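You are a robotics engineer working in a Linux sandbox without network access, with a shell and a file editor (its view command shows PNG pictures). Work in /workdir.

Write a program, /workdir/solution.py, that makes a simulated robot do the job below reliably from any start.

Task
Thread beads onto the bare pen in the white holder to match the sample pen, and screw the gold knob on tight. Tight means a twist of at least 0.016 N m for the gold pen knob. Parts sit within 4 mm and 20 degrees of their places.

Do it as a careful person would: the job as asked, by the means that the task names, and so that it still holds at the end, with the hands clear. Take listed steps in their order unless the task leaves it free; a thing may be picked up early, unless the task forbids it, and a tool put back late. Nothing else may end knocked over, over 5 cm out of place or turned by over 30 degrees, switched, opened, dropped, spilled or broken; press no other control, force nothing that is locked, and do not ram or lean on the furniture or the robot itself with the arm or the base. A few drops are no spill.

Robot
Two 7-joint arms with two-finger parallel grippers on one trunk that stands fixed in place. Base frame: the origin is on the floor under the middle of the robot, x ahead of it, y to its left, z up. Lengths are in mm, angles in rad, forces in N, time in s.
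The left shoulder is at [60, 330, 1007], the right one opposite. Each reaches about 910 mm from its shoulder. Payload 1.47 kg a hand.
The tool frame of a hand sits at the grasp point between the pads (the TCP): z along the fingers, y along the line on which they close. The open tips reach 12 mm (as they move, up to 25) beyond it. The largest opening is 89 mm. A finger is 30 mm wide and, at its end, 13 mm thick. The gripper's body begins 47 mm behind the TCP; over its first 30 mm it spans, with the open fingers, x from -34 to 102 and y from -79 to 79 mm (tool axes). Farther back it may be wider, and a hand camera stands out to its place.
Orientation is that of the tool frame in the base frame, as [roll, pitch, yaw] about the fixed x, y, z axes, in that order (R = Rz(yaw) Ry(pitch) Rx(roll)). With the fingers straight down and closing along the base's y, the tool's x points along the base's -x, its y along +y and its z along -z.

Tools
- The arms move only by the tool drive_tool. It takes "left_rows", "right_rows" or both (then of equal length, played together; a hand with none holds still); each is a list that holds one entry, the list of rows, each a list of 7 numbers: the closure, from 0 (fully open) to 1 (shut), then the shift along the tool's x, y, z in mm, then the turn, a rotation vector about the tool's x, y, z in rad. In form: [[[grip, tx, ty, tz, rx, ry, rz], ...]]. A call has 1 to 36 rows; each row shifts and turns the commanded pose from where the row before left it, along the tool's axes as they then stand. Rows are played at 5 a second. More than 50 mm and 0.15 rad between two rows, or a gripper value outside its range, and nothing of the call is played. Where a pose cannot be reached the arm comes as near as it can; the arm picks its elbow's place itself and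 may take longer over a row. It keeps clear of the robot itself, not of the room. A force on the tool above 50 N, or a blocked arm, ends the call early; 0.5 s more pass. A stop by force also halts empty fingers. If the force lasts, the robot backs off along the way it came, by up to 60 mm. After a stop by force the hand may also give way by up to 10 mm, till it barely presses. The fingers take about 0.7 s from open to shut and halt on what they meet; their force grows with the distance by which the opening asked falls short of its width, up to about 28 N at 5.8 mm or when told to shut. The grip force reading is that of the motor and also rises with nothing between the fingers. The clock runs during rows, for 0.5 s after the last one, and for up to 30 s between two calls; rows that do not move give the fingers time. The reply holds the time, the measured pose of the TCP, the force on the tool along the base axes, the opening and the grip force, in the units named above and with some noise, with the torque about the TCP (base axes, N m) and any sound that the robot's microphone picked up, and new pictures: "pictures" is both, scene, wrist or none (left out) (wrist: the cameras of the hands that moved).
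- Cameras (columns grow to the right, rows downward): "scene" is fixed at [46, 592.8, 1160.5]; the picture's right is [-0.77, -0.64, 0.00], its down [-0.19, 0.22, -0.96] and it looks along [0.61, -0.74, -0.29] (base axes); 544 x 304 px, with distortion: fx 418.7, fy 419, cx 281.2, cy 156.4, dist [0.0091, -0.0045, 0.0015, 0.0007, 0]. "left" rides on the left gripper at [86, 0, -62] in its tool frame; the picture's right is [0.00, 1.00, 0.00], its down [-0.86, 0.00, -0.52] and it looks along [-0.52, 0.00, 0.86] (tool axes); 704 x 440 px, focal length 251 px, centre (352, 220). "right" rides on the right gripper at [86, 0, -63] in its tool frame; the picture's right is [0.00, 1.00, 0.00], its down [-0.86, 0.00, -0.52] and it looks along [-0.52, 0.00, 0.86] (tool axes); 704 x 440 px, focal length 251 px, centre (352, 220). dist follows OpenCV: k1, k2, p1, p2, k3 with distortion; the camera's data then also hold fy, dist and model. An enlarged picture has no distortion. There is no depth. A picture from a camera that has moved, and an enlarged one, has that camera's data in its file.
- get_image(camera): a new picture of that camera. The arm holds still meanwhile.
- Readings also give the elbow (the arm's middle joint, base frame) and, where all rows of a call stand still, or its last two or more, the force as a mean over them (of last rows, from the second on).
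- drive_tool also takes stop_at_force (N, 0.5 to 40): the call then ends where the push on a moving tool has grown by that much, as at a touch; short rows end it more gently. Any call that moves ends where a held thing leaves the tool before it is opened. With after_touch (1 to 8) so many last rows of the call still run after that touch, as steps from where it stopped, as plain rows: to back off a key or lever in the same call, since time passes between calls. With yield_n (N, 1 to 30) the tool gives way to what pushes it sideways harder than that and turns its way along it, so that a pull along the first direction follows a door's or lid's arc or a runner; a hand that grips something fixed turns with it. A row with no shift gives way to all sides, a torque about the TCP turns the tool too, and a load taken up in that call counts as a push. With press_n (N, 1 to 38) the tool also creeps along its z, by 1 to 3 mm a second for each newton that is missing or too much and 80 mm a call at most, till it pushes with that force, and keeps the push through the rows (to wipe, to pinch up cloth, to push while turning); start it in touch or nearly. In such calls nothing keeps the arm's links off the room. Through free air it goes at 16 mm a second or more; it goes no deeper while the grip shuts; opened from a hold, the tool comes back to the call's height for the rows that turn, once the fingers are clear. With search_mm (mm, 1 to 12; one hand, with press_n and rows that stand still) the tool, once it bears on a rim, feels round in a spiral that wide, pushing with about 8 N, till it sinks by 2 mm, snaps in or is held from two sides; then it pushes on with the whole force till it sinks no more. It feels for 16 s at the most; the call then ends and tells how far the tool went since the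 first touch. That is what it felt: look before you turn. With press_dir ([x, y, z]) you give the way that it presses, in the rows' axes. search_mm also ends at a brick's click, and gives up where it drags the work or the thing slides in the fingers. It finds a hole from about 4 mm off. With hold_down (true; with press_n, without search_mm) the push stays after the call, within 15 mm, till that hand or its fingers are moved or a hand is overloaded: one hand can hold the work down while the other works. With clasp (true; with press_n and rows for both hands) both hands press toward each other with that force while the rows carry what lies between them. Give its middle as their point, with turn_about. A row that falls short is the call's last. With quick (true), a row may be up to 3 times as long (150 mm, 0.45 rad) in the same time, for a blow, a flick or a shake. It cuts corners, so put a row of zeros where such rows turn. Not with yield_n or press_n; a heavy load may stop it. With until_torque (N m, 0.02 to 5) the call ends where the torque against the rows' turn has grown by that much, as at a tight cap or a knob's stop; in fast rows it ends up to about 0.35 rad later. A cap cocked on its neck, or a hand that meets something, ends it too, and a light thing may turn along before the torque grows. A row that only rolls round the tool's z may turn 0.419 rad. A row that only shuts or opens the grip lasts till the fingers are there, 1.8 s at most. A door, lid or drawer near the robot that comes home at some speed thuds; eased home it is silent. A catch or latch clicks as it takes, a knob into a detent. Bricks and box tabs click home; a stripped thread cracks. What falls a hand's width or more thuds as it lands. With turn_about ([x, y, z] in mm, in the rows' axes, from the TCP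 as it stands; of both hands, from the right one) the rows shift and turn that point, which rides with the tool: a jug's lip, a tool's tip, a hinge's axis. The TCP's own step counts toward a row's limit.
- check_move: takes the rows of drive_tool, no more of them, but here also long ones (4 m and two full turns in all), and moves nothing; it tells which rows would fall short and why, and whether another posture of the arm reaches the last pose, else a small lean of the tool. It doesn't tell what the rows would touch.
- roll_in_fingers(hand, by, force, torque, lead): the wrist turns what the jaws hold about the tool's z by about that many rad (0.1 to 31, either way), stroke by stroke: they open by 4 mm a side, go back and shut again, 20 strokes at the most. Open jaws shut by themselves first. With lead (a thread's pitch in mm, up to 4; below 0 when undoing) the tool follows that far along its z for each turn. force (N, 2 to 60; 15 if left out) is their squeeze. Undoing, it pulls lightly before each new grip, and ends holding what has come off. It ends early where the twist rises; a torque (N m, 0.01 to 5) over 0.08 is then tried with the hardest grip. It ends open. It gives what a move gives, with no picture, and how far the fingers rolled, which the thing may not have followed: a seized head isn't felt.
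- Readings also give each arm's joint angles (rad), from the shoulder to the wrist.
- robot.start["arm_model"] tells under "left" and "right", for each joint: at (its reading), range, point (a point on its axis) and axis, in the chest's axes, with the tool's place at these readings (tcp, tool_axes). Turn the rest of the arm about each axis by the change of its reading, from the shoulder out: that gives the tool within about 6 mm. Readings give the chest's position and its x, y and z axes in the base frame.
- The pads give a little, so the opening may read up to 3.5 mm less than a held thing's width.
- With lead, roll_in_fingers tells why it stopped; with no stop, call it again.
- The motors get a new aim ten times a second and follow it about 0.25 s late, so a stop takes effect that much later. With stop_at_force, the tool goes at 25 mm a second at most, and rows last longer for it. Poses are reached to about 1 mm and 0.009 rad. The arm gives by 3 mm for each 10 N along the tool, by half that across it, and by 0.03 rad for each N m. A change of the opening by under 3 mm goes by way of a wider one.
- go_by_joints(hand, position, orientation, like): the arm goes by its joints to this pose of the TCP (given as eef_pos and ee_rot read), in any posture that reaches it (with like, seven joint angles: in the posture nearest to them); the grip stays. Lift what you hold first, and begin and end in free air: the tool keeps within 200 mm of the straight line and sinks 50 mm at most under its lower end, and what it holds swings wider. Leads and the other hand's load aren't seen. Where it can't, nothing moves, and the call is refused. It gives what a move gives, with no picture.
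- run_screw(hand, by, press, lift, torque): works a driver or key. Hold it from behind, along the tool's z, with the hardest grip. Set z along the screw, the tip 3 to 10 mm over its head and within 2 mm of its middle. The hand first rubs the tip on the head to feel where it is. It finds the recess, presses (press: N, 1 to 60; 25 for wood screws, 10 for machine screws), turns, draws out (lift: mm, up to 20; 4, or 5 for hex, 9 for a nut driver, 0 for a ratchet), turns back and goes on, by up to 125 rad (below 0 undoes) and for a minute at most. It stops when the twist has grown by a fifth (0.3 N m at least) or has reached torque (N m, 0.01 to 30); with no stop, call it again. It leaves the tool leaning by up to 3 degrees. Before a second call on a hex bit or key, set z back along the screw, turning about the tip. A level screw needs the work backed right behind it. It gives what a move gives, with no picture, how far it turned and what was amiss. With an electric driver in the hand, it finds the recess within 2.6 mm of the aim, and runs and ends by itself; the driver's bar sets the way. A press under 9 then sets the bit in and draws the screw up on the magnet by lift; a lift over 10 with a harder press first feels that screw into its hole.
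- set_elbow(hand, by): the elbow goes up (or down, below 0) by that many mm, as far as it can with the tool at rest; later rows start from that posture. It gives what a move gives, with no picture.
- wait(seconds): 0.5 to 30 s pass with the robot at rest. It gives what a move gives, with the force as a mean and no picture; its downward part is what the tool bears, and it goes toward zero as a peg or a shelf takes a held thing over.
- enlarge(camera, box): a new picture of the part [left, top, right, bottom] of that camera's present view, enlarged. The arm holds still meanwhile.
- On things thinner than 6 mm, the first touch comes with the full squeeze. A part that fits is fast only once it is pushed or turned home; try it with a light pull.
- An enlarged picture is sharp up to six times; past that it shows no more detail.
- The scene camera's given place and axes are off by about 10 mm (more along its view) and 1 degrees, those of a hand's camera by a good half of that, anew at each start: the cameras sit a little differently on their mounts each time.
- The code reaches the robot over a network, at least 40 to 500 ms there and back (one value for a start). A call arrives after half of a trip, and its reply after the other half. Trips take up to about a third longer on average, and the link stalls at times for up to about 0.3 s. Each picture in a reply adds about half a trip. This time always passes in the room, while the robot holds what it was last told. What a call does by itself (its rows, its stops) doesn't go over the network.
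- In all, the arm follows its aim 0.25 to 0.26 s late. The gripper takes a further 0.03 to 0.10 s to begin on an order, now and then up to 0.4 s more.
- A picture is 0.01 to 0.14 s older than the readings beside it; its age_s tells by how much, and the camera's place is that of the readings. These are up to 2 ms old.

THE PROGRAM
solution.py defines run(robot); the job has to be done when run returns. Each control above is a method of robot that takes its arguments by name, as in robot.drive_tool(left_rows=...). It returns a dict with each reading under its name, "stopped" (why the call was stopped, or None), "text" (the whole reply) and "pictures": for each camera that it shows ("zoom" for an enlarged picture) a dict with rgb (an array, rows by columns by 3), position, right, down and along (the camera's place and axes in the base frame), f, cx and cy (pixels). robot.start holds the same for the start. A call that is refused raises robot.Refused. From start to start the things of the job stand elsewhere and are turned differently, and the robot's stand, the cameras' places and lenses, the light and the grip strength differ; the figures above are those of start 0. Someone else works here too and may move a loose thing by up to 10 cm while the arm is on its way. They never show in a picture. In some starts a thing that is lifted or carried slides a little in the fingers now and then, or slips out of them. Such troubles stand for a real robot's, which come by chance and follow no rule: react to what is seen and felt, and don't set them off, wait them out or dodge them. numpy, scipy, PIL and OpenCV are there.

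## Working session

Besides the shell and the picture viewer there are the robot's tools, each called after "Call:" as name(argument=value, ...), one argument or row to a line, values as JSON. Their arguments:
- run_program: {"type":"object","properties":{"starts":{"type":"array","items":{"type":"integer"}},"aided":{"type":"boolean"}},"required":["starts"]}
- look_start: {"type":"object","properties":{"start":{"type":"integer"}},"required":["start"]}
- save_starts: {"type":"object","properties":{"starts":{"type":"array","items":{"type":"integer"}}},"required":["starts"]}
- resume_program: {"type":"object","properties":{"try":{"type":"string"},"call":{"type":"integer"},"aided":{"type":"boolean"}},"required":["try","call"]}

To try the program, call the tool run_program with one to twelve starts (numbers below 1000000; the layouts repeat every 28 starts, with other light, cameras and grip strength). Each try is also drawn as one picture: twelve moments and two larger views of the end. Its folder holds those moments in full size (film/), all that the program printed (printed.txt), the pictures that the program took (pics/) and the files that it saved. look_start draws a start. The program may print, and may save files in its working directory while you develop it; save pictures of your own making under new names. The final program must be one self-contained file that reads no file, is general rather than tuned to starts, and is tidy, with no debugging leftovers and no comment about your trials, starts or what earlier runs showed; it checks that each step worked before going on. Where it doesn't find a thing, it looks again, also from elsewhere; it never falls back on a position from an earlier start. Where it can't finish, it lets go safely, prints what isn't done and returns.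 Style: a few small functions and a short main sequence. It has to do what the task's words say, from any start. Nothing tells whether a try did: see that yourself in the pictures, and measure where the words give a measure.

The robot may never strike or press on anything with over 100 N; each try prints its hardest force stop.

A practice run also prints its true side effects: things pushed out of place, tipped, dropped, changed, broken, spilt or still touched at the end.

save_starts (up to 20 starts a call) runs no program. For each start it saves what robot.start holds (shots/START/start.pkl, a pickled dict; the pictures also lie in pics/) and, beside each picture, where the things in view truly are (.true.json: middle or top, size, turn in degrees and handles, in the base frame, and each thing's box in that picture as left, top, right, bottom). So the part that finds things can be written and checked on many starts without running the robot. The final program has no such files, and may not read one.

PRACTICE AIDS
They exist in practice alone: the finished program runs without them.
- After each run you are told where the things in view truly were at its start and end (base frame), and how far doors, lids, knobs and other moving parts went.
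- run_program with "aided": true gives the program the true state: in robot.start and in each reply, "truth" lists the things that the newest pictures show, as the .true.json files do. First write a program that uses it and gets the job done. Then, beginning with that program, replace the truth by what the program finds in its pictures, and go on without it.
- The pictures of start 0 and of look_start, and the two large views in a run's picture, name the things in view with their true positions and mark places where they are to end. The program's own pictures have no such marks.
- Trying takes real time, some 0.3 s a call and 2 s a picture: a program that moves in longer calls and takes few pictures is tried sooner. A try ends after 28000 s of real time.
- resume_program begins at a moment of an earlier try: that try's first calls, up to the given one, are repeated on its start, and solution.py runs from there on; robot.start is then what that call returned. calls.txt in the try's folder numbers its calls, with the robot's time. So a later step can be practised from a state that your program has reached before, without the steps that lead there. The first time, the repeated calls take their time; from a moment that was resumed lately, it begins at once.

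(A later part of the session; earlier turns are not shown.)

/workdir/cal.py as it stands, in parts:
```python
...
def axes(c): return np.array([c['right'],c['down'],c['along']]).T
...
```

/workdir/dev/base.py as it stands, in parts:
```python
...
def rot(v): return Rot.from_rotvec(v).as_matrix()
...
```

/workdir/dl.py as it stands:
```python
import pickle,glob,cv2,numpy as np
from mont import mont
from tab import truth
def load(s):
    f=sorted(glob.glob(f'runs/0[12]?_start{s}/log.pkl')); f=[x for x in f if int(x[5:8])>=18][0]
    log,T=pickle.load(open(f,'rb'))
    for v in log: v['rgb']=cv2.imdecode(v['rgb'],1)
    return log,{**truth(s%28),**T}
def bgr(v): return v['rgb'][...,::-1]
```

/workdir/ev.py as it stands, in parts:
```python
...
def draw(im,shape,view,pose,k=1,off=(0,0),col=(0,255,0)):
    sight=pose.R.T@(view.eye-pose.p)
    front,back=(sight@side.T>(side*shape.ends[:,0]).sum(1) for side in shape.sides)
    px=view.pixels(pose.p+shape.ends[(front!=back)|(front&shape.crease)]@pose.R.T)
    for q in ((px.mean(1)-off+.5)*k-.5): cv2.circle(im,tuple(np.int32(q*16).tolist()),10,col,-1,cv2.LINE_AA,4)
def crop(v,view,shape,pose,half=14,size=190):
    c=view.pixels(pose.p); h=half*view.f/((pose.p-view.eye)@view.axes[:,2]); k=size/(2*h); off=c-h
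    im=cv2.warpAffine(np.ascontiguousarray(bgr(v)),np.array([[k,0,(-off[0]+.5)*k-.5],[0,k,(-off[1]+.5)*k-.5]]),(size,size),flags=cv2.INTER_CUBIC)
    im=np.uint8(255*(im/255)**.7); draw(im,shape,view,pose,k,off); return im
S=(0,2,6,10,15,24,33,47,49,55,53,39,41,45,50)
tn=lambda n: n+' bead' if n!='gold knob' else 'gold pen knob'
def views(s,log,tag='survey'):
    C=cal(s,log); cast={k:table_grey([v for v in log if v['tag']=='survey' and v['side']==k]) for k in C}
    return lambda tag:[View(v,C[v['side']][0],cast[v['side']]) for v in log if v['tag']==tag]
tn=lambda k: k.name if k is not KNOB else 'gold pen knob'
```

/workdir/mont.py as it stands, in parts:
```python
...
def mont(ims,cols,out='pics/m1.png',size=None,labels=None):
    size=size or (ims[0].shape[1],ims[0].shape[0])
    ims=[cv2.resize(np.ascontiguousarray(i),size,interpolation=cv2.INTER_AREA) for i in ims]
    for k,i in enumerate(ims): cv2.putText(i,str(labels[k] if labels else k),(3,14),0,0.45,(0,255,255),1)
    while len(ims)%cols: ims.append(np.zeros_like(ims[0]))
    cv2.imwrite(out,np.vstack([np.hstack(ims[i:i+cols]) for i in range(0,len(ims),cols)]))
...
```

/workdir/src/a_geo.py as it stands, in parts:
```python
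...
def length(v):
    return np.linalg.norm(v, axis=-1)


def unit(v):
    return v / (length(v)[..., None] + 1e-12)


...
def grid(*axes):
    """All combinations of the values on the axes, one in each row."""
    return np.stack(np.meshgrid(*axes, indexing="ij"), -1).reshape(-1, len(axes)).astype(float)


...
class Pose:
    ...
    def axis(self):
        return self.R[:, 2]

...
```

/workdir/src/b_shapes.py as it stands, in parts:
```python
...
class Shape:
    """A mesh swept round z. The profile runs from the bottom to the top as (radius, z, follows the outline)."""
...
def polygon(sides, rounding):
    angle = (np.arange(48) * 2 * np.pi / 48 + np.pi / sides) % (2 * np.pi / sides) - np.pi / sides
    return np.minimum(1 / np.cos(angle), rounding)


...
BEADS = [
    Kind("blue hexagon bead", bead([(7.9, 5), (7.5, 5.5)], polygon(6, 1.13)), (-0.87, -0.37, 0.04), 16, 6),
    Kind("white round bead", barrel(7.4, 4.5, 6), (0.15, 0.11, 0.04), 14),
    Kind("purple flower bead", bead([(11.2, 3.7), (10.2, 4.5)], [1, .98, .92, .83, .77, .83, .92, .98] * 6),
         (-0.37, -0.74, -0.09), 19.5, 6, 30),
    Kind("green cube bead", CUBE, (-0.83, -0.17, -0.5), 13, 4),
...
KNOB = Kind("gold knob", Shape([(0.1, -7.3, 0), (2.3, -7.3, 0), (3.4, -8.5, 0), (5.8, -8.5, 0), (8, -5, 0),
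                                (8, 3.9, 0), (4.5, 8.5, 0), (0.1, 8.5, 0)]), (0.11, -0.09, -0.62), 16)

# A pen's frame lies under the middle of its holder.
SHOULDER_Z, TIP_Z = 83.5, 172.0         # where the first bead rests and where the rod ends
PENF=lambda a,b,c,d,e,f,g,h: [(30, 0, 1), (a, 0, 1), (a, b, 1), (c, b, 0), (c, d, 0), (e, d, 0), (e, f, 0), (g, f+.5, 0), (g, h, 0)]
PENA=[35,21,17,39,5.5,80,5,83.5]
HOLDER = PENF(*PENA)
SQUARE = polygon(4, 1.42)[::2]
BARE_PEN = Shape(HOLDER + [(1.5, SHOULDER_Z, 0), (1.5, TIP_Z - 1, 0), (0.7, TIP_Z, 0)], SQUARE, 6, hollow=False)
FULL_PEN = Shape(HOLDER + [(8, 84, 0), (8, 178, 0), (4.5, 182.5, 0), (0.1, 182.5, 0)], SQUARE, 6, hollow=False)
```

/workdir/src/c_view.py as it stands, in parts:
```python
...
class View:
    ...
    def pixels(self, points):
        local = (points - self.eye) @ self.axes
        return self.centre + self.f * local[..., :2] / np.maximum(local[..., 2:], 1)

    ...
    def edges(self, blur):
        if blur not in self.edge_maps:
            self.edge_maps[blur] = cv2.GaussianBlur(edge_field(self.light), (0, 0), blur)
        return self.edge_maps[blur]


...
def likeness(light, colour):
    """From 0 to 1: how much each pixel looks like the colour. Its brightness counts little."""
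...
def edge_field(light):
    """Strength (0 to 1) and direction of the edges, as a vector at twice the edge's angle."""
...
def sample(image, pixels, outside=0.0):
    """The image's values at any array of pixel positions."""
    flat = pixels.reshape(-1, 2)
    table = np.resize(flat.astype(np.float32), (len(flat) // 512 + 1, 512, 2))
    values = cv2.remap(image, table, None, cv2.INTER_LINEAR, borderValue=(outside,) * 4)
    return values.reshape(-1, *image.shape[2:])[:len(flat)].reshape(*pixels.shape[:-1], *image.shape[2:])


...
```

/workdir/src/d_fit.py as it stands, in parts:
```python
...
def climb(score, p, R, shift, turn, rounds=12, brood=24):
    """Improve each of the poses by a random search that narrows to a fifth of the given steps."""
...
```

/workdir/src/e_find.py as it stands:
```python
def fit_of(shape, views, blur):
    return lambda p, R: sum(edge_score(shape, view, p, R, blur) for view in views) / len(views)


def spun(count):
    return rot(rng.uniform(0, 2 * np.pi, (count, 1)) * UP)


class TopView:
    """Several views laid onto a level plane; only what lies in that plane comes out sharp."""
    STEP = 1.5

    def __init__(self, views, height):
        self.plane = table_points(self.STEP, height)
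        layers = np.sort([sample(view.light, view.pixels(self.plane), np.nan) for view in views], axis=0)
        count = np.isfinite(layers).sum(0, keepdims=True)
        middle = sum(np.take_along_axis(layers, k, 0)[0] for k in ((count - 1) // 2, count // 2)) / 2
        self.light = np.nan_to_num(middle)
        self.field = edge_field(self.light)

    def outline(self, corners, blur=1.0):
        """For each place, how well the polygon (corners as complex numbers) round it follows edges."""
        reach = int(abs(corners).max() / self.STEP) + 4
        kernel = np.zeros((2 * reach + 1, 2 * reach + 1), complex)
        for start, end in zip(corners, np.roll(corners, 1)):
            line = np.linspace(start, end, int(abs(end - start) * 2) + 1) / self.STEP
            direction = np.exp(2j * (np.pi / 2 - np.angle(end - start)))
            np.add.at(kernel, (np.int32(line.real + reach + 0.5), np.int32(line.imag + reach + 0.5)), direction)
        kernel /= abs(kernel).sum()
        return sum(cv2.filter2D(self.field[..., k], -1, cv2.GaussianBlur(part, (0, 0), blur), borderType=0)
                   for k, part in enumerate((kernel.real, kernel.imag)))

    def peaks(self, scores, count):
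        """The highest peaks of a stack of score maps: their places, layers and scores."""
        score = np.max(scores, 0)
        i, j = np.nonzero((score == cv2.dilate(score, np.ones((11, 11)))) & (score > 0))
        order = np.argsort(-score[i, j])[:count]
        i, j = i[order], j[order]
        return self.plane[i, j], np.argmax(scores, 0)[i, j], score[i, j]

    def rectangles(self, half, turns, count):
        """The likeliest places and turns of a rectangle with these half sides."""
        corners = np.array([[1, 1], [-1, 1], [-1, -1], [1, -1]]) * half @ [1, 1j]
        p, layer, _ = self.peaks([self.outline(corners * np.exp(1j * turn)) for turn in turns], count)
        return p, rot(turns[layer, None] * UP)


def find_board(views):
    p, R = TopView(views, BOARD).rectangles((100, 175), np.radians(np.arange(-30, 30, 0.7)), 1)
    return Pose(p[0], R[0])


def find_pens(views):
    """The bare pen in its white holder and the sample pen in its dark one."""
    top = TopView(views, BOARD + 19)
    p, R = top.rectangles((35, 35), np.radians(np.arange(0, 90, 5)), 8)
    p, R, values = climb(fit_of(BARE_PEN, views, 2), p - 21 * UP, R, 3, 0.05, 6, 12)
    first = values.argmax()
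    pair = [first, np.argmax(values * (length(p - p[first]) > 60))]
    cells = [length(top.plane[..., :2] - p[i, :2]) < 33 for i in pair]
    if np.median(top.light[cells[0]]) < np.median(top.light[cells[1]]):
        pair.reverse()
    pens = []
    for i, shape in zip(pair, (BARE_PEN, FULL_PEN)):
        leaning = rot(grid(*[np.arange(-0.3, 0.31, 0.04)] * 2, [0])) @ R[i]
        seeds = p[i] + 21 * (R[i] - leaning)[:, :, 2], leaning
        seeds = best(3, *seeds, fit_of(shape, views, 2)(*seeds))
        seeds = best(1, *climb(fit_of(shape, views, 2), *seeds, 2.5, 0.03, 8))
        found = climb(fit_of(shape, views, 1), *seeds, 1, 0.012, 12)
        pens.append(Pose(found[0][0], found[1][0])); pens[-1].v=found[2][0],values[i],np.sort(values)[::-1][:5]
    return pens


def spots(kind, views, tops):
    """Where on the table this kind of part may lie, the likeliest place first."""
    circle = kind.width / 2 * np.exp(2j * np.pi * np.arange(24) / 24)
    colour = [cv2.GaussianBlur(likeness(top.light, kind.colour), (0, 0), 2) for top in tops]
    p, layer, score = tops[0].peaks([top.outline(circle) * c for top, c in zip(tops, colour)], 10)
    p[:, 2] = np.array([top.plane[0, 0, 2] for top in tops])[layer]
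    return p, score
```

```bash
cd /workdir && cat > t6.py <<'EOF'
from ev import *
ims=[];k=BEADS[1]
for s in (6,10,15,24,49,39):
    log,T=load(s); V=views(s,log)('survey')
    c=np.array(T[k.name]['centre']); i,j=np.int32((c[:2]-AREA[0])/1.5)
    t=TopView(V,757 if c[2]<761 else 765); im=np.uint8(np.clip(np.exp(t.light)*110,0,255)); ims.append(im[i-20:i+20,j-20:j+20][::-1,::-1,::-1])
    circle = k.width / 2 * np.exp(2j * np.pi * np.arange(24) / 24)
    print(s,t.outline(circle)[i-2:i+3,j-2:j+3].max(),cv2.GaussianBlur(likeness(t.light, k.colour), (0, 0), 2)[i,j],t.light[i-2:i+3,j-2:j+3].mean((0,1)))
    for v,w in zip([v for v in log if v['tag']=='survey'],V): ims.append(crop(v,w,k.shape,Pose(c),30,120) if False else cv2.getRectSubPix(np.ascontiguousarray(bgr(v)),(50,50),tuple(map(float,w.pixels(c)))))
mont(ims,11,size=(130,130))
EOF
timeout 570 python3 t6.py
```

```text
6 0.09469869 0.8250942 [-0.2  -0.23 -0.3 ]
10 0.17698823 0.9462206 [0.17 0.13 0.05]
15 0.17885482 0.7916102 [-0.09 -0.12 -0.19]
24 0.3032803 0.9106458 [-0.   -0.05 -0.13]
49 0.20702355 0.90081125 [ 0.15  0.09 -0.  ]
39 0.3337042 0.85979736 [-0.13 -0.16 -0.22]
```

View /workdir/pics/m1.png

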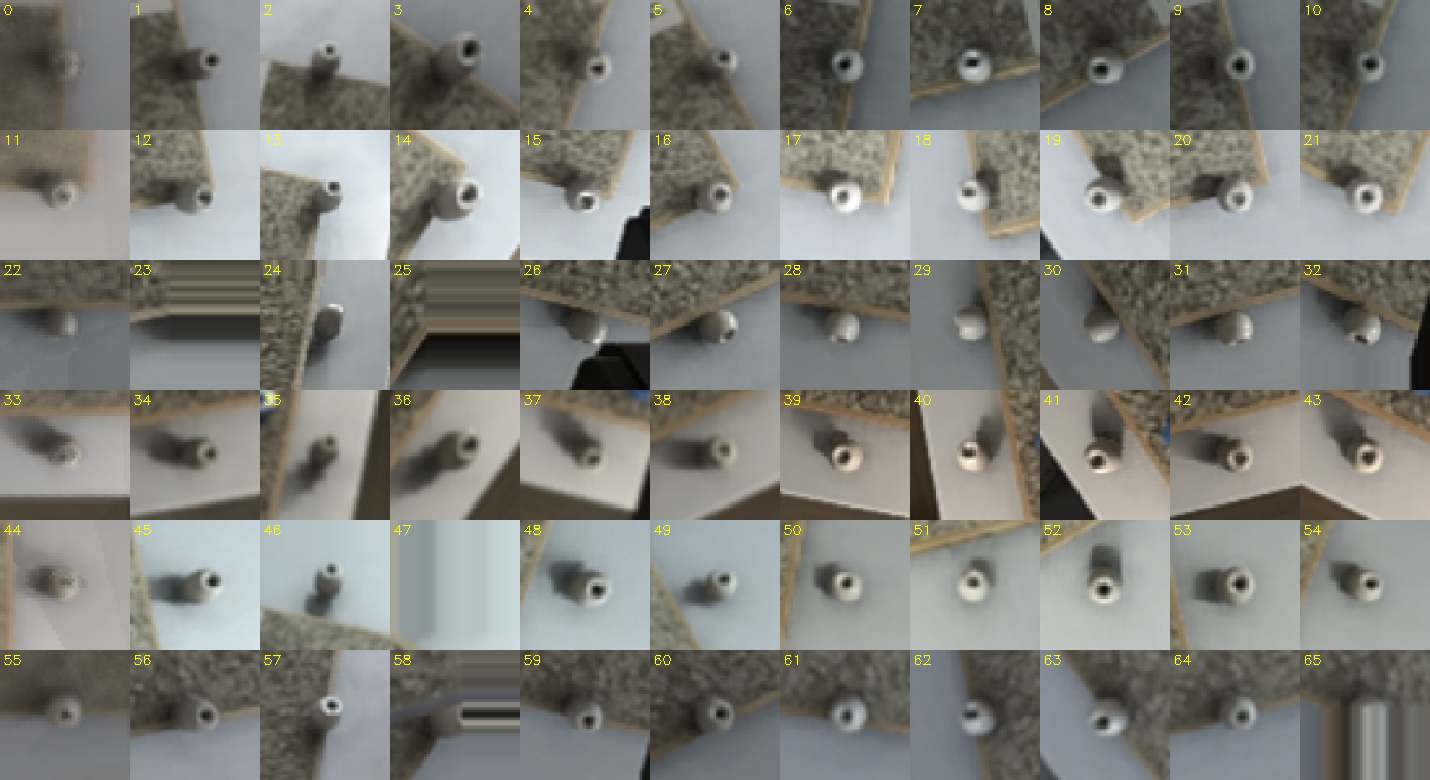

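```bash
cd /workdir && python3 - <<'EOF'
s=open('src/e_find.py').read()
a=s.index('        layers = np.sort('); b=s.index('    def outline')
s=s[:a]+'''        layers = np.array([sample(view.light, view.pixels(self.plane), np.nan) for view in views])
        seen = np.isfinite(layers[..., :1])
        weights = seen * np.array([unit(view.eye - self.plane)[..., 2:] ** 4 for view in views], np.float32)
        self.field = sum(w * np.nan_to_num(edge_field(layer)) for w, layer in zip(weights, layers)) / (weights.sum(0) + 0.1)
        layers.sort(0)
        count = seen.sum(0, keepdims=True)
        self.light = np.nan_to_num(sum(np.take_along_axis(layers, k, 0)[0] for k in ((count - 1) // 2, count // 2)) / 2)

'''+s[b:]
s=s.replace('np.arange(-30, 30, 0.7)','np.arange(-20, 20, 1)').replace('zip(tops, colour)], 10)','zip(tops, colour)], 16)')
open('src/e_find.py','w').write(s)
EOF
cat > t7.py <<'EOF'
from ev import *
for s in S:
    log,T=load(s); W=views(s,log); V=W('survey'); t=time.time()
    tops=[TopView(V,z) for z in(757,765)]; out=[]
    for k in BEADS[:7]+[KNOB]:
        P,sc=spots(k,V,tops); d=length(P[:,:2]-T[tn(k)]['centre'][:2]); i=d.argmin()
        out.append(f"{k.name[:2]}{i if d[i]<8 else 'X'} {sc[i]:.2f}/{np.delete(sc,i).max():.2f}")
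        if k is BEADS[1]:
            P2,R,v=climb(fit_of(k.shape,V,.6),P,spun(len(P)),2,0,6,10); out.append(f"({v[i]:.0f}/{np.delete(v,i).max():.0f} {P[1 if i==0 else 0].round()})")
    print(s,' '.join(out),'%.1f'%(time.time()-t),flush=True)
EOF
timeout 570 python3 t7.py
```

```text
0 bl0 0.60/0.22 wh0 0.47/0.34 (63/31 [898. -63. 765.]) pu0 0.54/0.05 gr0 0.44/0.01 re0 0.48/0.16 ye0 0.32/0.05 pi0 0.57/0.19 go0 0.51/0.21 6.3
2 bl0 0.58/0.23 wh0 0.43/0.28 (56/29 [ 898. -112.  765.]) pu0 0.55/0.06 gr0 0.44/0.01 re0 0.48/0.19 ye0 0.46/0.05 pi0 0.57/0.18 go0 0.48/0.20 5.7
6 bl0 0.58/0.22 wh4 0.21/0.39 (43/44 [905.   8. 765.]) pu0 0.55/0.07 gr0 0.45/0.01 re0 0.52/0.16 ye0 0.56/0.06 pi0 0.43/0.18 go0 0.48/0.08 4.5
10 bl0 0.54/0.21 wh6 0.22/0.34 (44/42 [904.   9. 765.]) pu0 0.46/0.02 gr0 0.42/0.03 re0 0.51/0.12 ye0 0.55/0.09 pi0 0.55/0.19 go0 0.47/0.07 4.4
15 bl0 0.58/0.23 wh7 0.19/0.43 (27/35 [902. -90. 765.]) pu0 0.51/0.02 gr0 0.41/0.01 re0 0.51/0.11 ye0 0.52/0.10 pi0 0.51/0.19 go0 0.52/0.09 4.3
24 bl0 0.54/0.22 whX 0.19/0.37 (32/36 [904. -92. 765.]) pu0 0.55/0.02 gr0 0.42/0.02 re0 0.48/0.12 ye0 0.48/0.10 pi0 0.46/0.18 go0 0.36/0.12 4.2
33 bl0 0.58/0.18 wh0 0.46/0.33 (65/35 [898. -12. 765.]) pu0 0.56/0.04 gr0 0.43/0.02 re0 0.54/0.06 ye0 0.57/0.06 pi0 0.56/0.21 go0 0.49/0.11 4.1
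47 bl0 0.55/0.17 wh0 0.39/0.20 (58/40 [704. -63. 765.]) pu0 0.49/0.03 gr0 0.42/0.01 re0 0.42/0.13 ye0 0.54/0.08 pi0 0.38/0.10 go0 0.44/0.09 4.2
49 bl0 0.59/0.17 wh2 0.21/0.25 (40/27 [702. -66. 757.]) pu0 0.52/0.04 gr0 0.43/0.01 re0 0.48/0.15 ye0 0.54/0.12 pi0 0.51/0.16 go0 0.48/0.06 4.2
55 bl0 0.57/0.26 wh1 0.37/0.43 (63/43 [854. -92. 765.]) pu0 0.55/0.02 gr0 0.44/0.01 re0 0.48/0.12 ye0 0.50/0.08 pi0 0.57/0.19 go0 0.48/0.11 4.3
53 bl0 0.54/0.24 wh1 0.40/0.40 (47/37 [905. -92. 765.]) pu0 0.39/0.02 gr0 0.39/0.02 re0 0.49/0.15 ye0 0.49/0.09 pi0 0.48/0.19 go0 0.44/0.09 4.3
39 bl0 0.57/0.26 wh4 0.26/0.43 (41/48 [856. -42. 765.]) pu0 0.47/0.03 gr0 0.43/0.02 re0 0.55/0.16 ye0 0.50/0.06 pi0 0.54/0.18 go0 0.49/0.12 4.3
41 bl0 0.56/0.26 wh1 0.41/0.47 (58/40 [ 854. -141.  765.]) pu0 0.48/0.02 gr0 0.43/0.02 re0 0.48/0.13 ye0 0.46/0.11 pi0 0.49/0.18 go0 0.42/0.12 4.2
45 bl0 0.52/0.27 wh0 0.35/0.25 (37/27 [ 872. -225.  757.]) pu0 0.52/0.03 gr0 0.43/0.02 re0 0.48/0.12 ye0 0.51/0.07 pi0 0.54/0.17 go0 0.46/0.10 4.3
50 bl0 0.58/0.22 wh0 0.42/0.22 (57/26 [ 702. -117.  757.]) pu0 0.52/0.11 gr0 0.44/0.00 re0 0.49/0.14 ye0 0.56/0.05 pi0 0.56/0.18 go0 0.53/0.09 4.4
```

```bash
cd /workdir && python3 - <<'EOF'
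s=open('src/e_find.py').read()
s=s[:s.index('def spots')]+'''def spots(kind, views, tops, board):
    """Where on the table this kind of part may lie, the likeliest place first."""
    circle = kind.shape.radius * 0.9 * np.exp(2j * np.pi * np.arange(24) / 24)
    near = np.exp(-(length(np.maximum(abs((tops[0].plane - board.p) @ board.R)[..., :2] - BOARD_HALF, 0)) / 220) ** 2)
    colour = np.array([cv2.GaussianBlur(likeness(top.light, kind.colour), (0, 0), 2) * near for top in tops])
    p, layer, score = tops[0].peaks([top.outline(circle) for top in tops] * colour, 40)
    p[:, 2] = np.array([top.plane[0, 0, 2] for top in tops])[layer]
    p = p[score > 0.25 * score[0]]
    weight = sample(colour.max(0), (p[:, 1::-1] - AREA[0, ::-1]) / TopView.STEP)
    p, _, values = climb(fit_of(kind.shape, views, 0.7), p, spun(len(p)), 2, [0, 0, 0.4], 7, 10)
    return p[np.argsort(-values * weight)], np.sort(values*weight)[::-1]
'''
s=s.replace('(100, 175)','BOARD_HALF')
open('src/e_find.py','w').write(s)
s=open('src/b_shapes.py').read()
s+='BOARD_HALF = np.array([100.0, 175.0])\n\n'
open('src/b_shapes.py','w').write(s)
EOF
cat > t7.py <<'EOF'
from ev import *
for s in S:
    log,T=load(s); W=views(s,log); V=W('survey'); t=time.time()
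    tops=[TopView(V,z) for z in(757,765)]; out=[]; b=find_board(V); tb=T['cream bead board']
    for k in BEADS[:7]+[KNOB]:
        P,sc=spots(k,V,tops,b); d=length(P[:,:2]-T[tn(k)]['centre'][:2]); i=d.argmin(); sc=np.r_[sc,0]
        out.append(f"{k.name[:2]}{i if d[i]<8 else 'X'} {sc[i]:.0f}/{np.delete(sc,i).max():.0f}")
    print(s,' '.join(out),(b.p-tb['centre'])[:2],'%.1f'%(np.degrees(np.arctan2(b.R[1,0],b.R[0,0]))-90-tb['yaw']),'%.1f'%(time.time()-t),flush=True)
EOF
cat > t8.py <<'EOF'
from ev import *
PP=pickle.load(open('cache/pens.pkl','rb')); D=[]
for s in S[:10]:
    log,T=load(s); W=views(s,log); n,p,R=PP[s][0]; D.append((W(n),p[None],R[None],T[n]))
f=lambda a:Shape(PENF(*a[:8])+[(a[8],a[7],0),(a[8],171,0),(.7,172,0)],SQUARE,6,hollow=False)
a=np.array(PENA+[1.5],float)
for it in range(4):
    sh=f(a); D=[(V,*climb(fit_of(sh,V,1),p,R,.7,.006,7,14)[:2],t) for V,p,R,t in D]
    tot=lambda sh:np.mean([fit_of(sh,V,.7)(p,R)[0] for V,p,R,t in D])
    for j in range(len(a)):
        c=[a+np.eye(len(a))[j]*k*(.1 if j==8 else .4) for k in range(-5,6)]; a=c[np.argmax([tot(f(x)) for x in c])]
    print(a,tot(f(a)),np.mean([p[0]+R[0,:,2]*86-t['centre'] for V,p,R,t in D],0),flush=True)
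log,T=load(S[0]); L=[v for v in log if v['tag']=='bare pen stand']; V,p,R,t=D[0]
ims=[]
for v,w in zip(L,V):
    im=cv2.resize(np.ascontiguousarray(bgr(v)),None,fx=2,fy=2,interpolation=cv2.INTER_CUBIC); draw(im,f(a),w,Pose(p[0],R[0]),2); ims.append(im[:,450:950])
mont(ims,2)
EOF
(timeout 570 python3 t7.py > o7.txt &) ; timeout 500 python3 t8.py; sleep 120; cat o7.txt
```

```text
[34.2 20.6 19.  41.   6.3 81.2  5.4 81.5  1.2] 434.66501355936526 [-1.08 -0.55  1.92]
[34.2 20.6 20.2 41.   6.3 81.2  5.8 81.1  1.3] 459.25181576724435 [-1.25 -0.51  2.3 ]
[34.2 20.6 20.2 41.4  6.3 81.2  5.8 81.1  1.3] 462.090435834014 [-1.29 -0.51  2.18]
[34.2 20.6 20.2 41.4  6.3 81.2  5.8 81.1  1.3] 463.1446642534132 [-1.3  -0.51  2.15]
0 bl0 108/35 wh0 57/23 pu0 65/0 gr0 70/0 re0 68/15 ye0 35/0 pi0 60/0 go0 53/21 [-0.5  0.5] 0.0 10.7
2 bl0 106/36 wh0 49/21 pu0 110/0 gr0 60/0 re0 60/17 ye0 53/0 pi0 73/0 go0 51/19 [0.5 0. ] -1.0 9.7
6 bl0 101/34 wh0 35/27 pu0 69/0 gr0 63/0 re0 67/16 ye0 95/0 pi0 33/0 go0 59/0 [-1.   0.5] 0.0 10.4
10 bl0 89/31 wh0 43/25 pu0 54/0 gr0 56/0 re0 65/0 ye0 92/0 pi0 47/0 go0 58/0 [-0.5  1. ] 0.0 10.4
15 bl0 109/41 wh0 20/19 pu0 105/0 gr0 79/0 re0 68/0 ye0 98/0 pi0 71/0 go0 68/0 [-1.  1.] 0.0 10.5
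24 bl0 103/39 wh0 37/27 pu0 52/0 gr0 84/0 re0 64/11 ye0 60/0 pi0 64/0 go0 29/13 [1.  0.5] 0.0 10.5
33 bl0 98/25 wh0 58/22 pu0 73/0 gr0 53/0 re0 67/0 ye0 100/0 pi0 75/0 go0 61/0 [-1.  1.] 0.0 9.4
47 bl0 84/20 wh0 53/21 pu0 73/0 gr0 72/0 re0 59/10 ye0 98/0 pi0 24/0 go0 56/0 [ 0.  -0.5] 0.0 9.2
49 bl0 106/25 wh0 35/25 pu0 68/0 gr0 54/0 re0 63/14 ye0 99/0 pi0 58/0 go0 61/0 [-1.5 -0.5] 0.0 11.6
55 bl0 107/38 wh0 48/21 pu0 92/0 gr0 83/0 re0 69/0 ye0 93/0 pi0 73/0 go0 65/0 [0. 1.] 0.0 10.5
53 bl0 98/40 wh0 42/19 pu0 55/0 gr0 69/0 re0 60/14 ye0 70/0 pi0 62/0 go0 60/0 [ 1.  -0.5] 0.0 10.8
39 bl0 103/39 wh0 34/25 pu0 60/0 gr0 54/0 re0 70/15 ye0 70/0 pi0 44/0 go0 69/0 [1.5 0. ] 0.0 11.1
```

View /workdir/pics/m1.png

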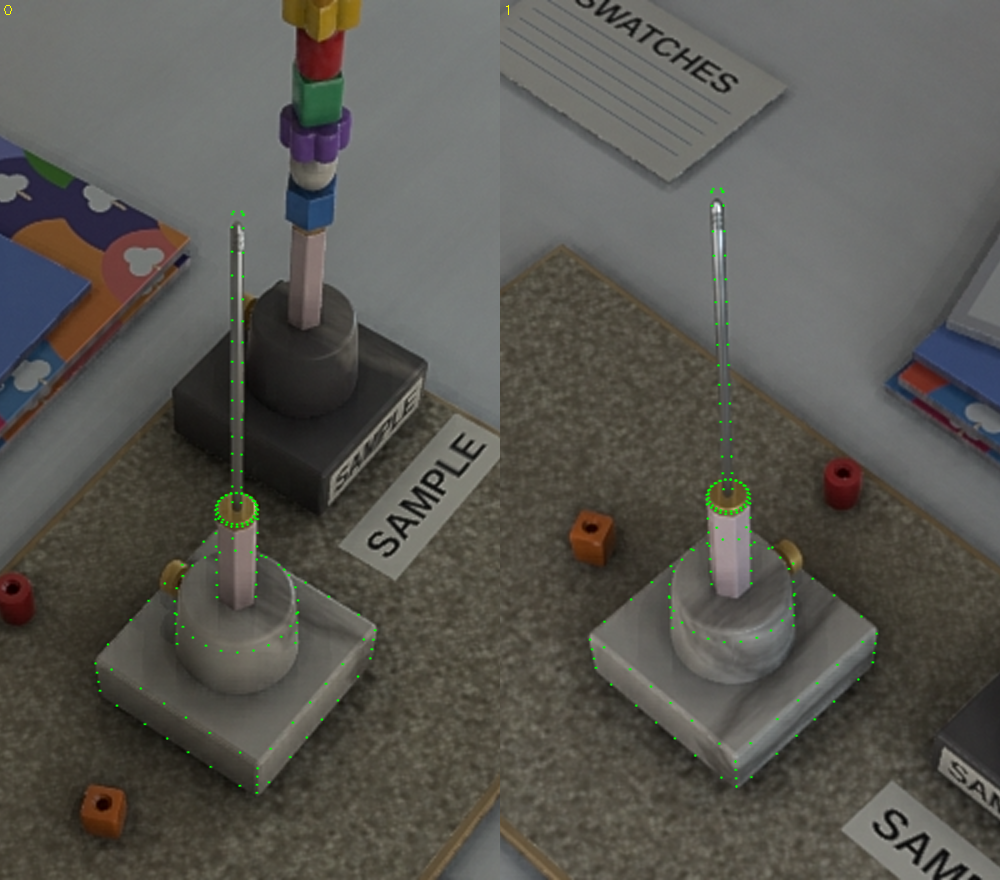

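```bash
cd /workdir && python3 - <<'EOF'
s=open('src/b_shapes.py').read()
s=s[:s.index("# A pen's frame")]+'''# A pen's frame lies under the middle of its holder.
COLLAR_Z, TIP_Z = 83.5, 172.0           # where the first bead rests and where the rod ends
BOARD_HALF = np.array([100.0, 175.0])
ROD_END = Shape([(1.4, -12, 0), (1.4, -1, 0), (0.7, 0, 0), (0.1, 0, 0)], hollow=False)
PAST_ROD = Shape([(1.4, 2, 0), (1.4, 10, 0)], hollow=False)


def pen_shape(filled):
    """A pen in its holder, with beads up to the given height."""
    holder = [(30, 0, 1), (34.3, 0, 1), (34.3, 22.7, 1), (20.2, 22.7, 0), (20.2, 44, 0), (6.3, 44, 0),
              (6.3, 80, 0), (5.8, 80, 0), (5.8, COLLAR_Z, 0)]
    beads = [(8, COLLAR_Z, 0), (8, filled, 0)] if filled > COLLAR_Z else []
    rod = [(1.4, filled, 0), (1.4, TIP_Z - 1, 0), (0.7, TIP_Z, 0)] if filled < TIP_Z else [(4.5, filled + 4.5, 0)]
    return Shape(holder + beads + rod, polygon(4, 1.42)[::2], step=6, hollow=False)

'''
open('src/b_shapes.py','w').write(s)
EOF
cat > src/d_fit.py <<'EOF'

# ---------------------------------------------------------------- fitting shapes to pictures

def edge_score(shape, view, p, R, blur):
    """For many poses at once: the length (mm) of the shape's visible edges that the picture bears out."""
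    sight = np.einsum("nij,ni->nj", R, view.eye - p)
    front, back = (sight @ side.T > (side * shape.ends[:, 0]).sum(1) for side in shape.sides)
    pose, edge = np.nonzero((front != back) | (front & shape.crease))
    pixels = view.pixels(p[pose, None] + shape.ends[edge] @ R[pose].transpose(0, 2, 1))
    run = (pixels[:, 1] - pixels[:, 0]) @ [1, 1j] + 1e-9
    seen = sample(view.edges(blur), pixels.mean(1)) @ [1, 1j]
    gain = (seen * np.conj(run) / run).real * abs(run)
    return np.bincount(pose, gain, len(p)) * (sight @ np.zeros(3) + (p - view.eye) @ view.axes[:, 2]) / view.f


def fit_of(shape, views, blur):
    return lambda p, R: sum(edge_score(shape, view, p, R, blur) for view in views) / len(views)


def climb(score, p, R, shift, turn, rounds=12, brood=24):
    """Improve each of the poses by a random search that narrows to a fifth of the given steps."""
    for scale in np.geomspace(1, 0.2, rounds):
        steps = scale * rng.normal(size=(len(p), brood, 6)) * (rng.random((len(p), brood, 6)) < 0.6)
        steps[:, 0] = 0
        new_p = (p[:, None] + steps[..., :3] * shift).reshape(-1, 3)
        new_R = rot((steps[..., 3:] * turn).reshape(-1, 3)) @ np.repeat(R, brood, 0)
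        values = score(new_p, new_R).reshape(-1, brood)
        chosen = values.argmax(1) + brood * np.arange(len(p))
        p, R = new_p[chosen], new_R[chosen]
    return p, R, values.max(1)


def best(count, p, R, values):
    order = np.argsort(-values)[:count]
    return p[order], R[order]


def winner(p, R, values):
    return Pose(p[values.argmax()], R[values.argmax()]), values.max()


def spun(count):
    return rot(rng.uniform(0, 2 * np.pi, (count, 1)) * UP)


def shows(view, kind, pose, value):
    """Whether a fit has enough of the part's edges and its colour."""
    inside = pose.p + 0.7 * kind.shape.points[::7] @ pose.R.T
    colour = likeness(sample(view.light, view.pixels(inside)), kind.colour).mean()
    shows.last = value / kind.shape.radius, colour
    return value > 3 * kind.shape.radius and colour > 0.3


def locate(kind, view, place):
    """The pose of a part that lies about this place, however it is turned; None if it is not there."""
    coarse, middle, fine = (fit_of(kind.shape, [view], blur) for blur in (4, 2, 1))
    turns = np.r_[spun(200), Rotation.random(600, rng).as_matrix()]
    p = place + rng.uniform(-3.5, 3.5, (len(turns), 3)) * [1, 1, 0]
    p, R = best(2, *climb(coarse, *best(10, p, turns, coarse(p, turns)), [1.5, 1.5, 0], 0.25, 7))
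    p, R = np.r_[p, p[:1].repeat(len(turns), 0)], np.r_[R, turns]
    p, R = best(4, *climb(middle, *best(14, p, R, middle(p, R)), [0.6, 0.6, 0], 0.2, 7))
    p, R = np.r_[p, p], np.r_[R, R @ rot([np.pi, 0, 0])]
    pose, value = winner(*climb(fine, p, R, [0.4, 0.4, 0], 0.07, 10, 16))
    return pose if shows(view, kind, pose, value) else None


def follow(kind, view, guess, play):
    """The pose of a part that is expected within `play` mm of the guess, or None. Its distance is taken as known."""
    ray = unit(guess.p - view.eye)

    def near_guess(blur):
        fit = fit_of(kind.shape, [view], blur)
        return lambda p, R: (fit(p, R) * (1 - 0.03 * length(p - guess.p) / play - 0.1 * length(R[:, :, 2] - guess.axis))
                             - 2 * ((p - guess.p) @ ray) ** 2)

    off = np.cross(ray, rng.normal(size=(600, 3))) * play * rng.random((600, 1))
    p, R = guess.p + off, rot(rng.normal(size=(600, 3)) * 0.3 * rng.random((600, 1))) @ guess.R
    p, R = best(3, *climb(near_guess(4), *best(8, p, R, near_guess(4)(p, R)), 0.8, 0.15, 8))
    pose, value = winner(*climb(near_guess(1.5), p, R, 0.35, 0.06))
    return pose if shows(view, kind, pose, value) else None


def rod_tip(view, pen):
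    """The rod's tip where this close view shows it, or None. Its height is taken as known."""
    off = grid(*[np.arange(-6, 6.1, 0.2)] * 2, [0])
    p, R = pen.p + TIP_Z * pen.axis + off, np.tile(pen.R, (len(off), 1, 1))
    end, past = (edge_score(shape, view, p, R, 1.5) for shape in (ROD_END, PAST_ROD))
    pose, value = winner(p, R, (end - np.maximum(past, 0)) * (1 - 0.04 * length(off)))
    rod_tip.last = value
    return pose.p if value > 2 else None


def beads_on(pen, view):
    """The kinds of the beads on a pen from the bottom up, read off its near side."""
    toward = unit(np.cross(pen.axis, np.cross(view.eye - pen.p, pen.axis)))
    frame = np.array([toward, np.cross(pen.axis, toward), pen.axis])

    def match(kind, z):
        face = grid([kind.width / 2], [-3, 0, 3], z + kind.shape.height * np.linspace(0.15, 0.7, 8))
        return likeness(sample(view.light, view.pixels(pen.p + face @ frame)), kind.colour).mean()

    order, z = [], COLLAR_Z; beads_on.log=[]
    while z < TIP_Z - 12:
        kind = max(BEADS, key=lambda k: match(k, z))
        beads_on.log.append('%s %.2f/%.2f'%(kind.name[:3],*sorted([match(k,z) for k in BEADS])[:-3:-1]))
        if match(kind, z) < 0.3:
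            break
        order.append(kind)
        z += kind.shape.height
    return order, z

EOF
sed -i 's/(sight @ np.zeros(3) + (p - view.eye) @ view.axes\[:, 2\])/((p - view.eye) @ view.axes[:, 2])/' src/d_fit.py
python3 - <<'EOF'
s=open('/workdir/src/e_find.py').read()
s='\n# ---------------------------------------------------------------- finding things on the table\n\n'+s[s.index('class TopView'):]
a=s.index('def find_pens'); b=s.index('def spots')
s=s[:a]+'''def find_pens(views, filled):
    """The pen in the white holder, which has beads up to `filled`, and the sample pen in the dark one."""
    top = TopView(views, BOARD + 20)
    p, R = top.rectangles((35, 35), np.radians(np.arange(0, 90, 5)), 6)
    p, R, values = climb(fit_of(pen_shape(COLLAR_Z), views, 2), p - 22 * UP, R, 3, 0.05, 6, 12)
    first = values.argmax()
    pair = [first, np.argmax(values * (length(p - p[first]) > 60))]
    pair.sort(key=lambda i: -np.median(top.light[length(top.plane[..., :2] - p[i, :2]) < 33]))
    pens = []
    for i, shape in zip(pair, (pen_shape(filled), pen_shape(TIP_Z + 6))):
        rough, fine = fit_of(shape, views, 2), fit_of(shape, views, 1)
        leaning = rot(grid(*[np.arange(-0.3, 0.31, 0.04)] * 2, [0])) @ R[i]
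        seeds = p[i] + 22 * (R[i] - leaning)[:, :, 2], leaning
        seeds = best(1, *climb(rough, *best(3, *seeds, rough(*seeds)), 2.5, 0.03, 8))
        pens.append(winner(*climb(fine, *seeds, 1, 0.012)))
    return pens


'''+s[b:].replace(", np.sort(values*weight)[::-1]","")
open('/workdir/src/e_find.py','w').write(s)
EOF
cat > t9.py <<'EOF'
from ev import *
PP=pickle.load(open('cache/pens.pkl','rb')); Q={}; F={}
for s in S[int(sys.argv[1])::2]:
    log,T=load(s); W=views(s,log); n,p,R=PP[s][1]
    for v in W(n):
        o,z=beads_on(Pose(p-1.5*UP,R),v)
        w=min(beads_on.log,key=lambda x:eval(x[4:].replace('/','-')))
        print(s,o==BEADS[:7],w if o==BEADS[:7] else beads_on.log,end='; ')
    t=time.time()
    for k in BEADS[:7]+[KNOB]:
        tt=T[tn(k)]; c=np.array(tt['centre'])
        for j,v in enumerate(W(tn(k))):
            P=locate(k,v,c+rng.normal(size=3)*.7-[.6,.5,0]); Q.setdefault(k.name,[]).append(shows.last)
            if P is None: print('\n   MISS',s,k.name,shows.last); continue
            tl=np.degrees(np.arccos(abs(P.axis[2]))); 
            ya=(np.degrees(np.arctan2(P.R[1,0],P.R[0,0]))-tt['yaw']+180/k.grips)%(360/k.grips)-180/k.grips
            if abs(tl-tt['tilt']%180)>7 or length(P.p-c)>3.5 or (k is KNOB and P.axis[2]<-.5) or (k is KNOB and tl>45): print('\n   ODD',s,j,k.name,P.p-c,round(tl),tt['tilt'],P.axis,end='')
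        for j in range(1):
            a=rng.uniform(0,6.3); locate(k,v,c+25*np.array([np.cos(a),np.sin(a),0])); F.setdefault(k.name,[]).append(shows.last)
    print(' %.1f'%((time.time()-t)/24),flush=True)
for k in Q: print(k,np.min(Q[k],0),np.median(Q[k],0),'false',np.max(F[k],0))
EOF
(timeout 570 python3 t9.py 0 > o7.txt &) ; timeout 560 python3 t9.py 1; sleep 30; cat o7.txt
```

```text
2 False ['blu 0.26/0.10']; 2 True pin 0.62/0.57; 
   ODD 2 0 red barrel bead [0.42 0.5  0.56] 12 0 [-0.19 -0.09  0.98] 0.7
10 True pin 0.57/0.43; 10 False ['blu 0.66/0.00', 'whi 0.48/0.46', 'pur 0.61/0.00', 'gre 0.85/0.48', 'red 0.75/0.00', 'yel 0.54/0.07', 'yel 0.60/0.56', 'pin 0.73/0.02']; 
   ODD 10 0 purple flower bead [-1.51  1.44 -0.26] 8 0 [-0.13  0.05  0.99]
   ODD 10 1 green cube bead [-2.21  1.59 -0.91] 8 0 [ 0.14 -0.01  0.99]
   ODD 10 0 red barrel bead [-0.13  0.26 -1.17] 13 0 [ 0.18 -0.13 -0.97] 0.7
24 False ['whi 0.09/0.06']; 24 False ['blu 0.62/0.00', 'whi 0.48/0.47', 'pur 0.62/0.00', 'gre 0.76/0.55', 'red 0.75/0.00', 'yel 0.46/0.10', 'yel 0.64/0.52', 'pin 0.75/0.04']; 
   ODD 24 1 green cube bead [-0.43 -1.7  -0.79] 9 0 [ 0.15 -0.01  0.99]
   ODD 24 0 red barrel bead [ 1.63 -1.88  0.43] 13 0 [ 0.21 -0.07 -0.97]
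   ODD 24 0 gold knob [-0.5  -0.3   0.05] 89 90 [-0.5   0.87  0.02]
   ODD 24 1 gold knob [-0.69 -1.06 -0.93] 83 90 [-0.89 -0.45  0.12] 0.7
47 True pin 0.53/0.53; 47 True pin 0.71/0.47; 
   ODD 47 0 red barrel bead [ 0.84  0.76 -0.3 ] 15 0 [ 0.23  0.11 -0.97] 0.7
55 False ['blu 0.50/0.03', 'blu 0.45/0.38', 'pur 0.42/0.01', 'pur 0.68/0.60', 'gre 0.36/0.14', 'red 0.23/0.10']; 55 False ['blu 0.65/0.00', 'blu 0.57/0.29', 'pur 0.40/0.00', 'gre 0.55/0.55', 'red 0.55/0.12', 'yel 0.28/0.07']; 
   ODD 55 0 red barrel bead [0.47 1.77 0.57] 13 0 [-0.11 -0.19  0.98] 0.7
39 False ['blu 0.67/0.03', 'whi 0.45/0.36', 'pur 0.68/0.00', 'gre 0.83/0.34', 'red 0.79/0.00', 'yel 0.36/0.14', 'yel 0.51/0.49', 'pin 0.57/0.06']; 39 False ['blu 0.68/0.00', 'blu 0.47/0.37', 'pur 0.42/0.00', 'gre 0.62/0.52', 'red 0.61/0.07', 'yel 0.34/0.05', 'yel 0.85/0.45', 'pin 0.87/0.01']; 
   ODD 39 0 red barrel bead [ 0.8  -0.65  0.23] 15 0 [-0.22  0.13  0.97] 0.7
45 False ['blu 0.40/0.08', 'blu 0.68/0.26', 'pur 0.27/0.01']; 45 False ['blu 0.76/0.00', 'whi 0.47/0.44', 'pur 0.67/0.00', 'gre 0.84/0.40', 'red 0.75/0.00', 'yel 0.56/0.04', 'yel 0.77/0.53', 'pin 0.82/0.03']; 
   ODD 45 1 green cube bead [0.66 0.9  0.37] 8 0 [-0.14  0.04 -0.99]
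   ODD 45 0 red barrel bead [0.24 1.06 0.34] 14 0 [ 0.2   0.12 -0.97]
   ODD 45 1 yellow star bead [ 0.22  0.56 -0.57] 10 0 [0.13 0.11 0.99] 0.7
blue hexagon bead [11.82  0.71] [13.08  0.79] false [4.84 0.  ]
white round bead [6.98 0.61] [8.01 0.73] false [4.3  0.73]
purple flower bead [8.93 0.7 ] [9.96 0.78] false [2.99 0.  ]
green cube bead [9.64 0.71] [10.65  0.76] false [4.82 0.  ]
red barrel bead [5.31 0.35] [10.67  0.74] false [4.66 0.  ]
yellow star bead [9.14 0.71] [12.1   0.84] false [4.86 0.  ]
pink round bead [7.17 0.76] [8.11 0.82] false [3.27 0.  ]
gold knob [6.85 0.8 ] [7.82 0.97] false [4.57 0.04]
0 False ['blu 0.59/0.01', 'blu 0.50/0.45', 'pur 0.51/0.00', 'gre 0.70/0.67', 'red 0.65/0.04', 'yel 0.42/0.09', 'yel 0.79/0.43', 'pin 0.86/0.03']; 0 False ['blu 0.71/0.00', 'blu 0.44/0.39', 'pur 0.48/0.00', 'gre 0.67/0.42', 'red 0.67/0.01', 'yel 0.53/0.05', 'yel 0.65/0.52', 'pin 0.80/0.02']; 
   ODD 0 0 red barrel bead [-0.23  0.85  0.56] 13 0 [ 0.21  0.1  -0.97]
   ODD 0 0 gold knob [-0.43 -0.72 -0.66] 66 90 [-0.04 -0.92 -0.4 ]
   ODD 0 1 gold knob [-1.27 -0.31 -0.58] 90 90 [-1.    0.03 -0.  ] 0.7
6 False ['blu 0.38/0.03', 'blu 0.47/0.35', 'pur 0.42/0.02', 'pur 0.72/0.45', 'gre 0.36/0.13', 'red 0.23/0.18']; 6 True pin 0.70/0.53; 
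   ODD 6 0 red barrel bead [ 1.72 -3.49 -1.17] 14 0 [ 0.14 -0.2  -0.97]
   ODD 6 1 yellow star bead [-0.38 -2.77  1.35] 7 0 [0.12 0.03 0.99] 0.7
15 False ['blu 0.32/0.08', 'blu 0.63/0.28', 'pur 0.32/0.03', 'pur 0.88/0.28', 'gre 0.50/0.09', 'red 0.29/0.13']; 15 False ['blu 0.69/0.00', 'blu 0.51/0.35', 'pur 0.49/0.00', 'gre 0.62/0.61', 'red 0.62/0.07', 'yel 0.36/0.05', 'yel 0.87/0.48', 'pin 0.80/0.02']; 
   ODD 15 1 white round bead [0.12 0.88 0.24] 82 64 [ 0.99  0.03 -0.15]
   ODD 15 0 red barrel bead [ 0.63 -1.87  0.43] 15 0 [ 0.22 -0.12 -0.97] 0.7
33 False ['blu 0.73/0.00', 'whi 0.54/0.35', 'pur 0.76/0.00', 'gre 0.86/0.37', 'red 0.80/0.01', 'yel 0.59/0.05', 'yel 0.60/0.54', 'pin 0.78/0.03']; 33 False ['blu 0.53/0.03', 'blu 0.60/0.31', 'pur 0.32/0.00', 'pur 0.76/0.61', 'gre 0.63/0.05', 'red 0.37/0.16', 'yel 0.93/0.35', 'pin 0.97/0.01']; 
   ODD 33 1 green cube bead [-2.13 -0.4   0.56] 7 0 [ 0.12 -0.03  0.99]
   ODD 33 0 red barrel bead [ 0.37 -1.1  -0.3 ] 14 0 [ 0.21 -0.1  -0.97] 0.7
49 False ['blu 0.41/0.02', 'whi 0.41/0.39', 'pur 0.60/0.00', 'gre 0.62/0.47', 'red 0.72/0.01', 'yel 0.51/0.07', 'yel 0.62/0.44', 'pin 0.66/0.05']; 49 False ['blu 0.69/0.00', 'whi 0.51/0.44', 'pur 0.67/0.00', 'gre 0.83/0.40', 'red 0.78/0.01', 'yel 0.56/0.09', 'yel 0.70/0.57', 'pin 0.70/0.03']; 
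   ODD 49 1 green cube bead [-1.07 -1.19  0.51] 9 0 [-0.15 -0.02 -0.99]
   ODD 49 0 red barrel bead [-0.05 -2.26  0.57] 14 0 [ 0.22 -0.12 -0.97] 0.7
53 False ['blu 0.40/0.07', 'blu 0.62/0.26', 'pur 0.29/0.05']; 53 False ['blu 0.61/0.02', 'blu 0.54/0.39', 'pur 0.40/0.00', 'gre 0.68/0.66', 'red 0.59/0.07', 'yel 0.36/0.11', 'yel 0.75/0.43', 'pin 0.81/0.02']; 
   ODD 53 1 green cube bead [ 0.46 -0.35 -0.28] 9 0 [0.15 0.   0.99]
   ODD 53 0 red barrel bead [-0.6  -0.47  0.23] 13 0 [-0.2  -0.11  0.97] 0.7
41 False ['blu 0.35/0.06', 'blu 0.53/0.32', 'pur 0.36/0.00', 'pur 0.82/0.42', 'gre 0.41/0.11', 'red 0.23/0.18']; 41 True pin 0.62/0.59; 
   ODD 41 0 red barrel bead [0.54 0.77 0.34] 14 0 [-0.23 -0.09  0.97] 0.7
50 False ['blu 0.52/0.02', 'blu 0.52/0.40', 'pur 0.46/0.01', 'pur 0.71/0.56', 'gre 0.36/0.14', 'red 0.29/0.13']; 50 True pin 0.65/0.59; 
   ODD 50 0 red barrel bead [0.63 0.24 0.  ] 14 0 [-0.22 -0.09  0.97] 0.7
blue hexagon bead [11.37  0.71] [13.01  0.77] false [5.28 0.  ]
white round bead [4.67 0.59] [8.08 0.76] false [3.43 0.7 ]
purple flower bead [8.19 0.69] [9.81 0.77] false [5.86 0.  ]
green cube bead [9.3  0.68] [10.55  0.77] false [4.85 0.  ]
red barrel bead [9.78 0.66] [10.68  0.75] false [3.99 0.  ]
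yellow star bead [8.85 0.69] [11.52  0.85] false [5.12 0.  ]
pink round bead [7.33 0.7 ] [8.41 0.79] false [3.66 0.  ]
gold knob [6.19 0.51] [7.72 0.98] false [4.62 0.15]
```

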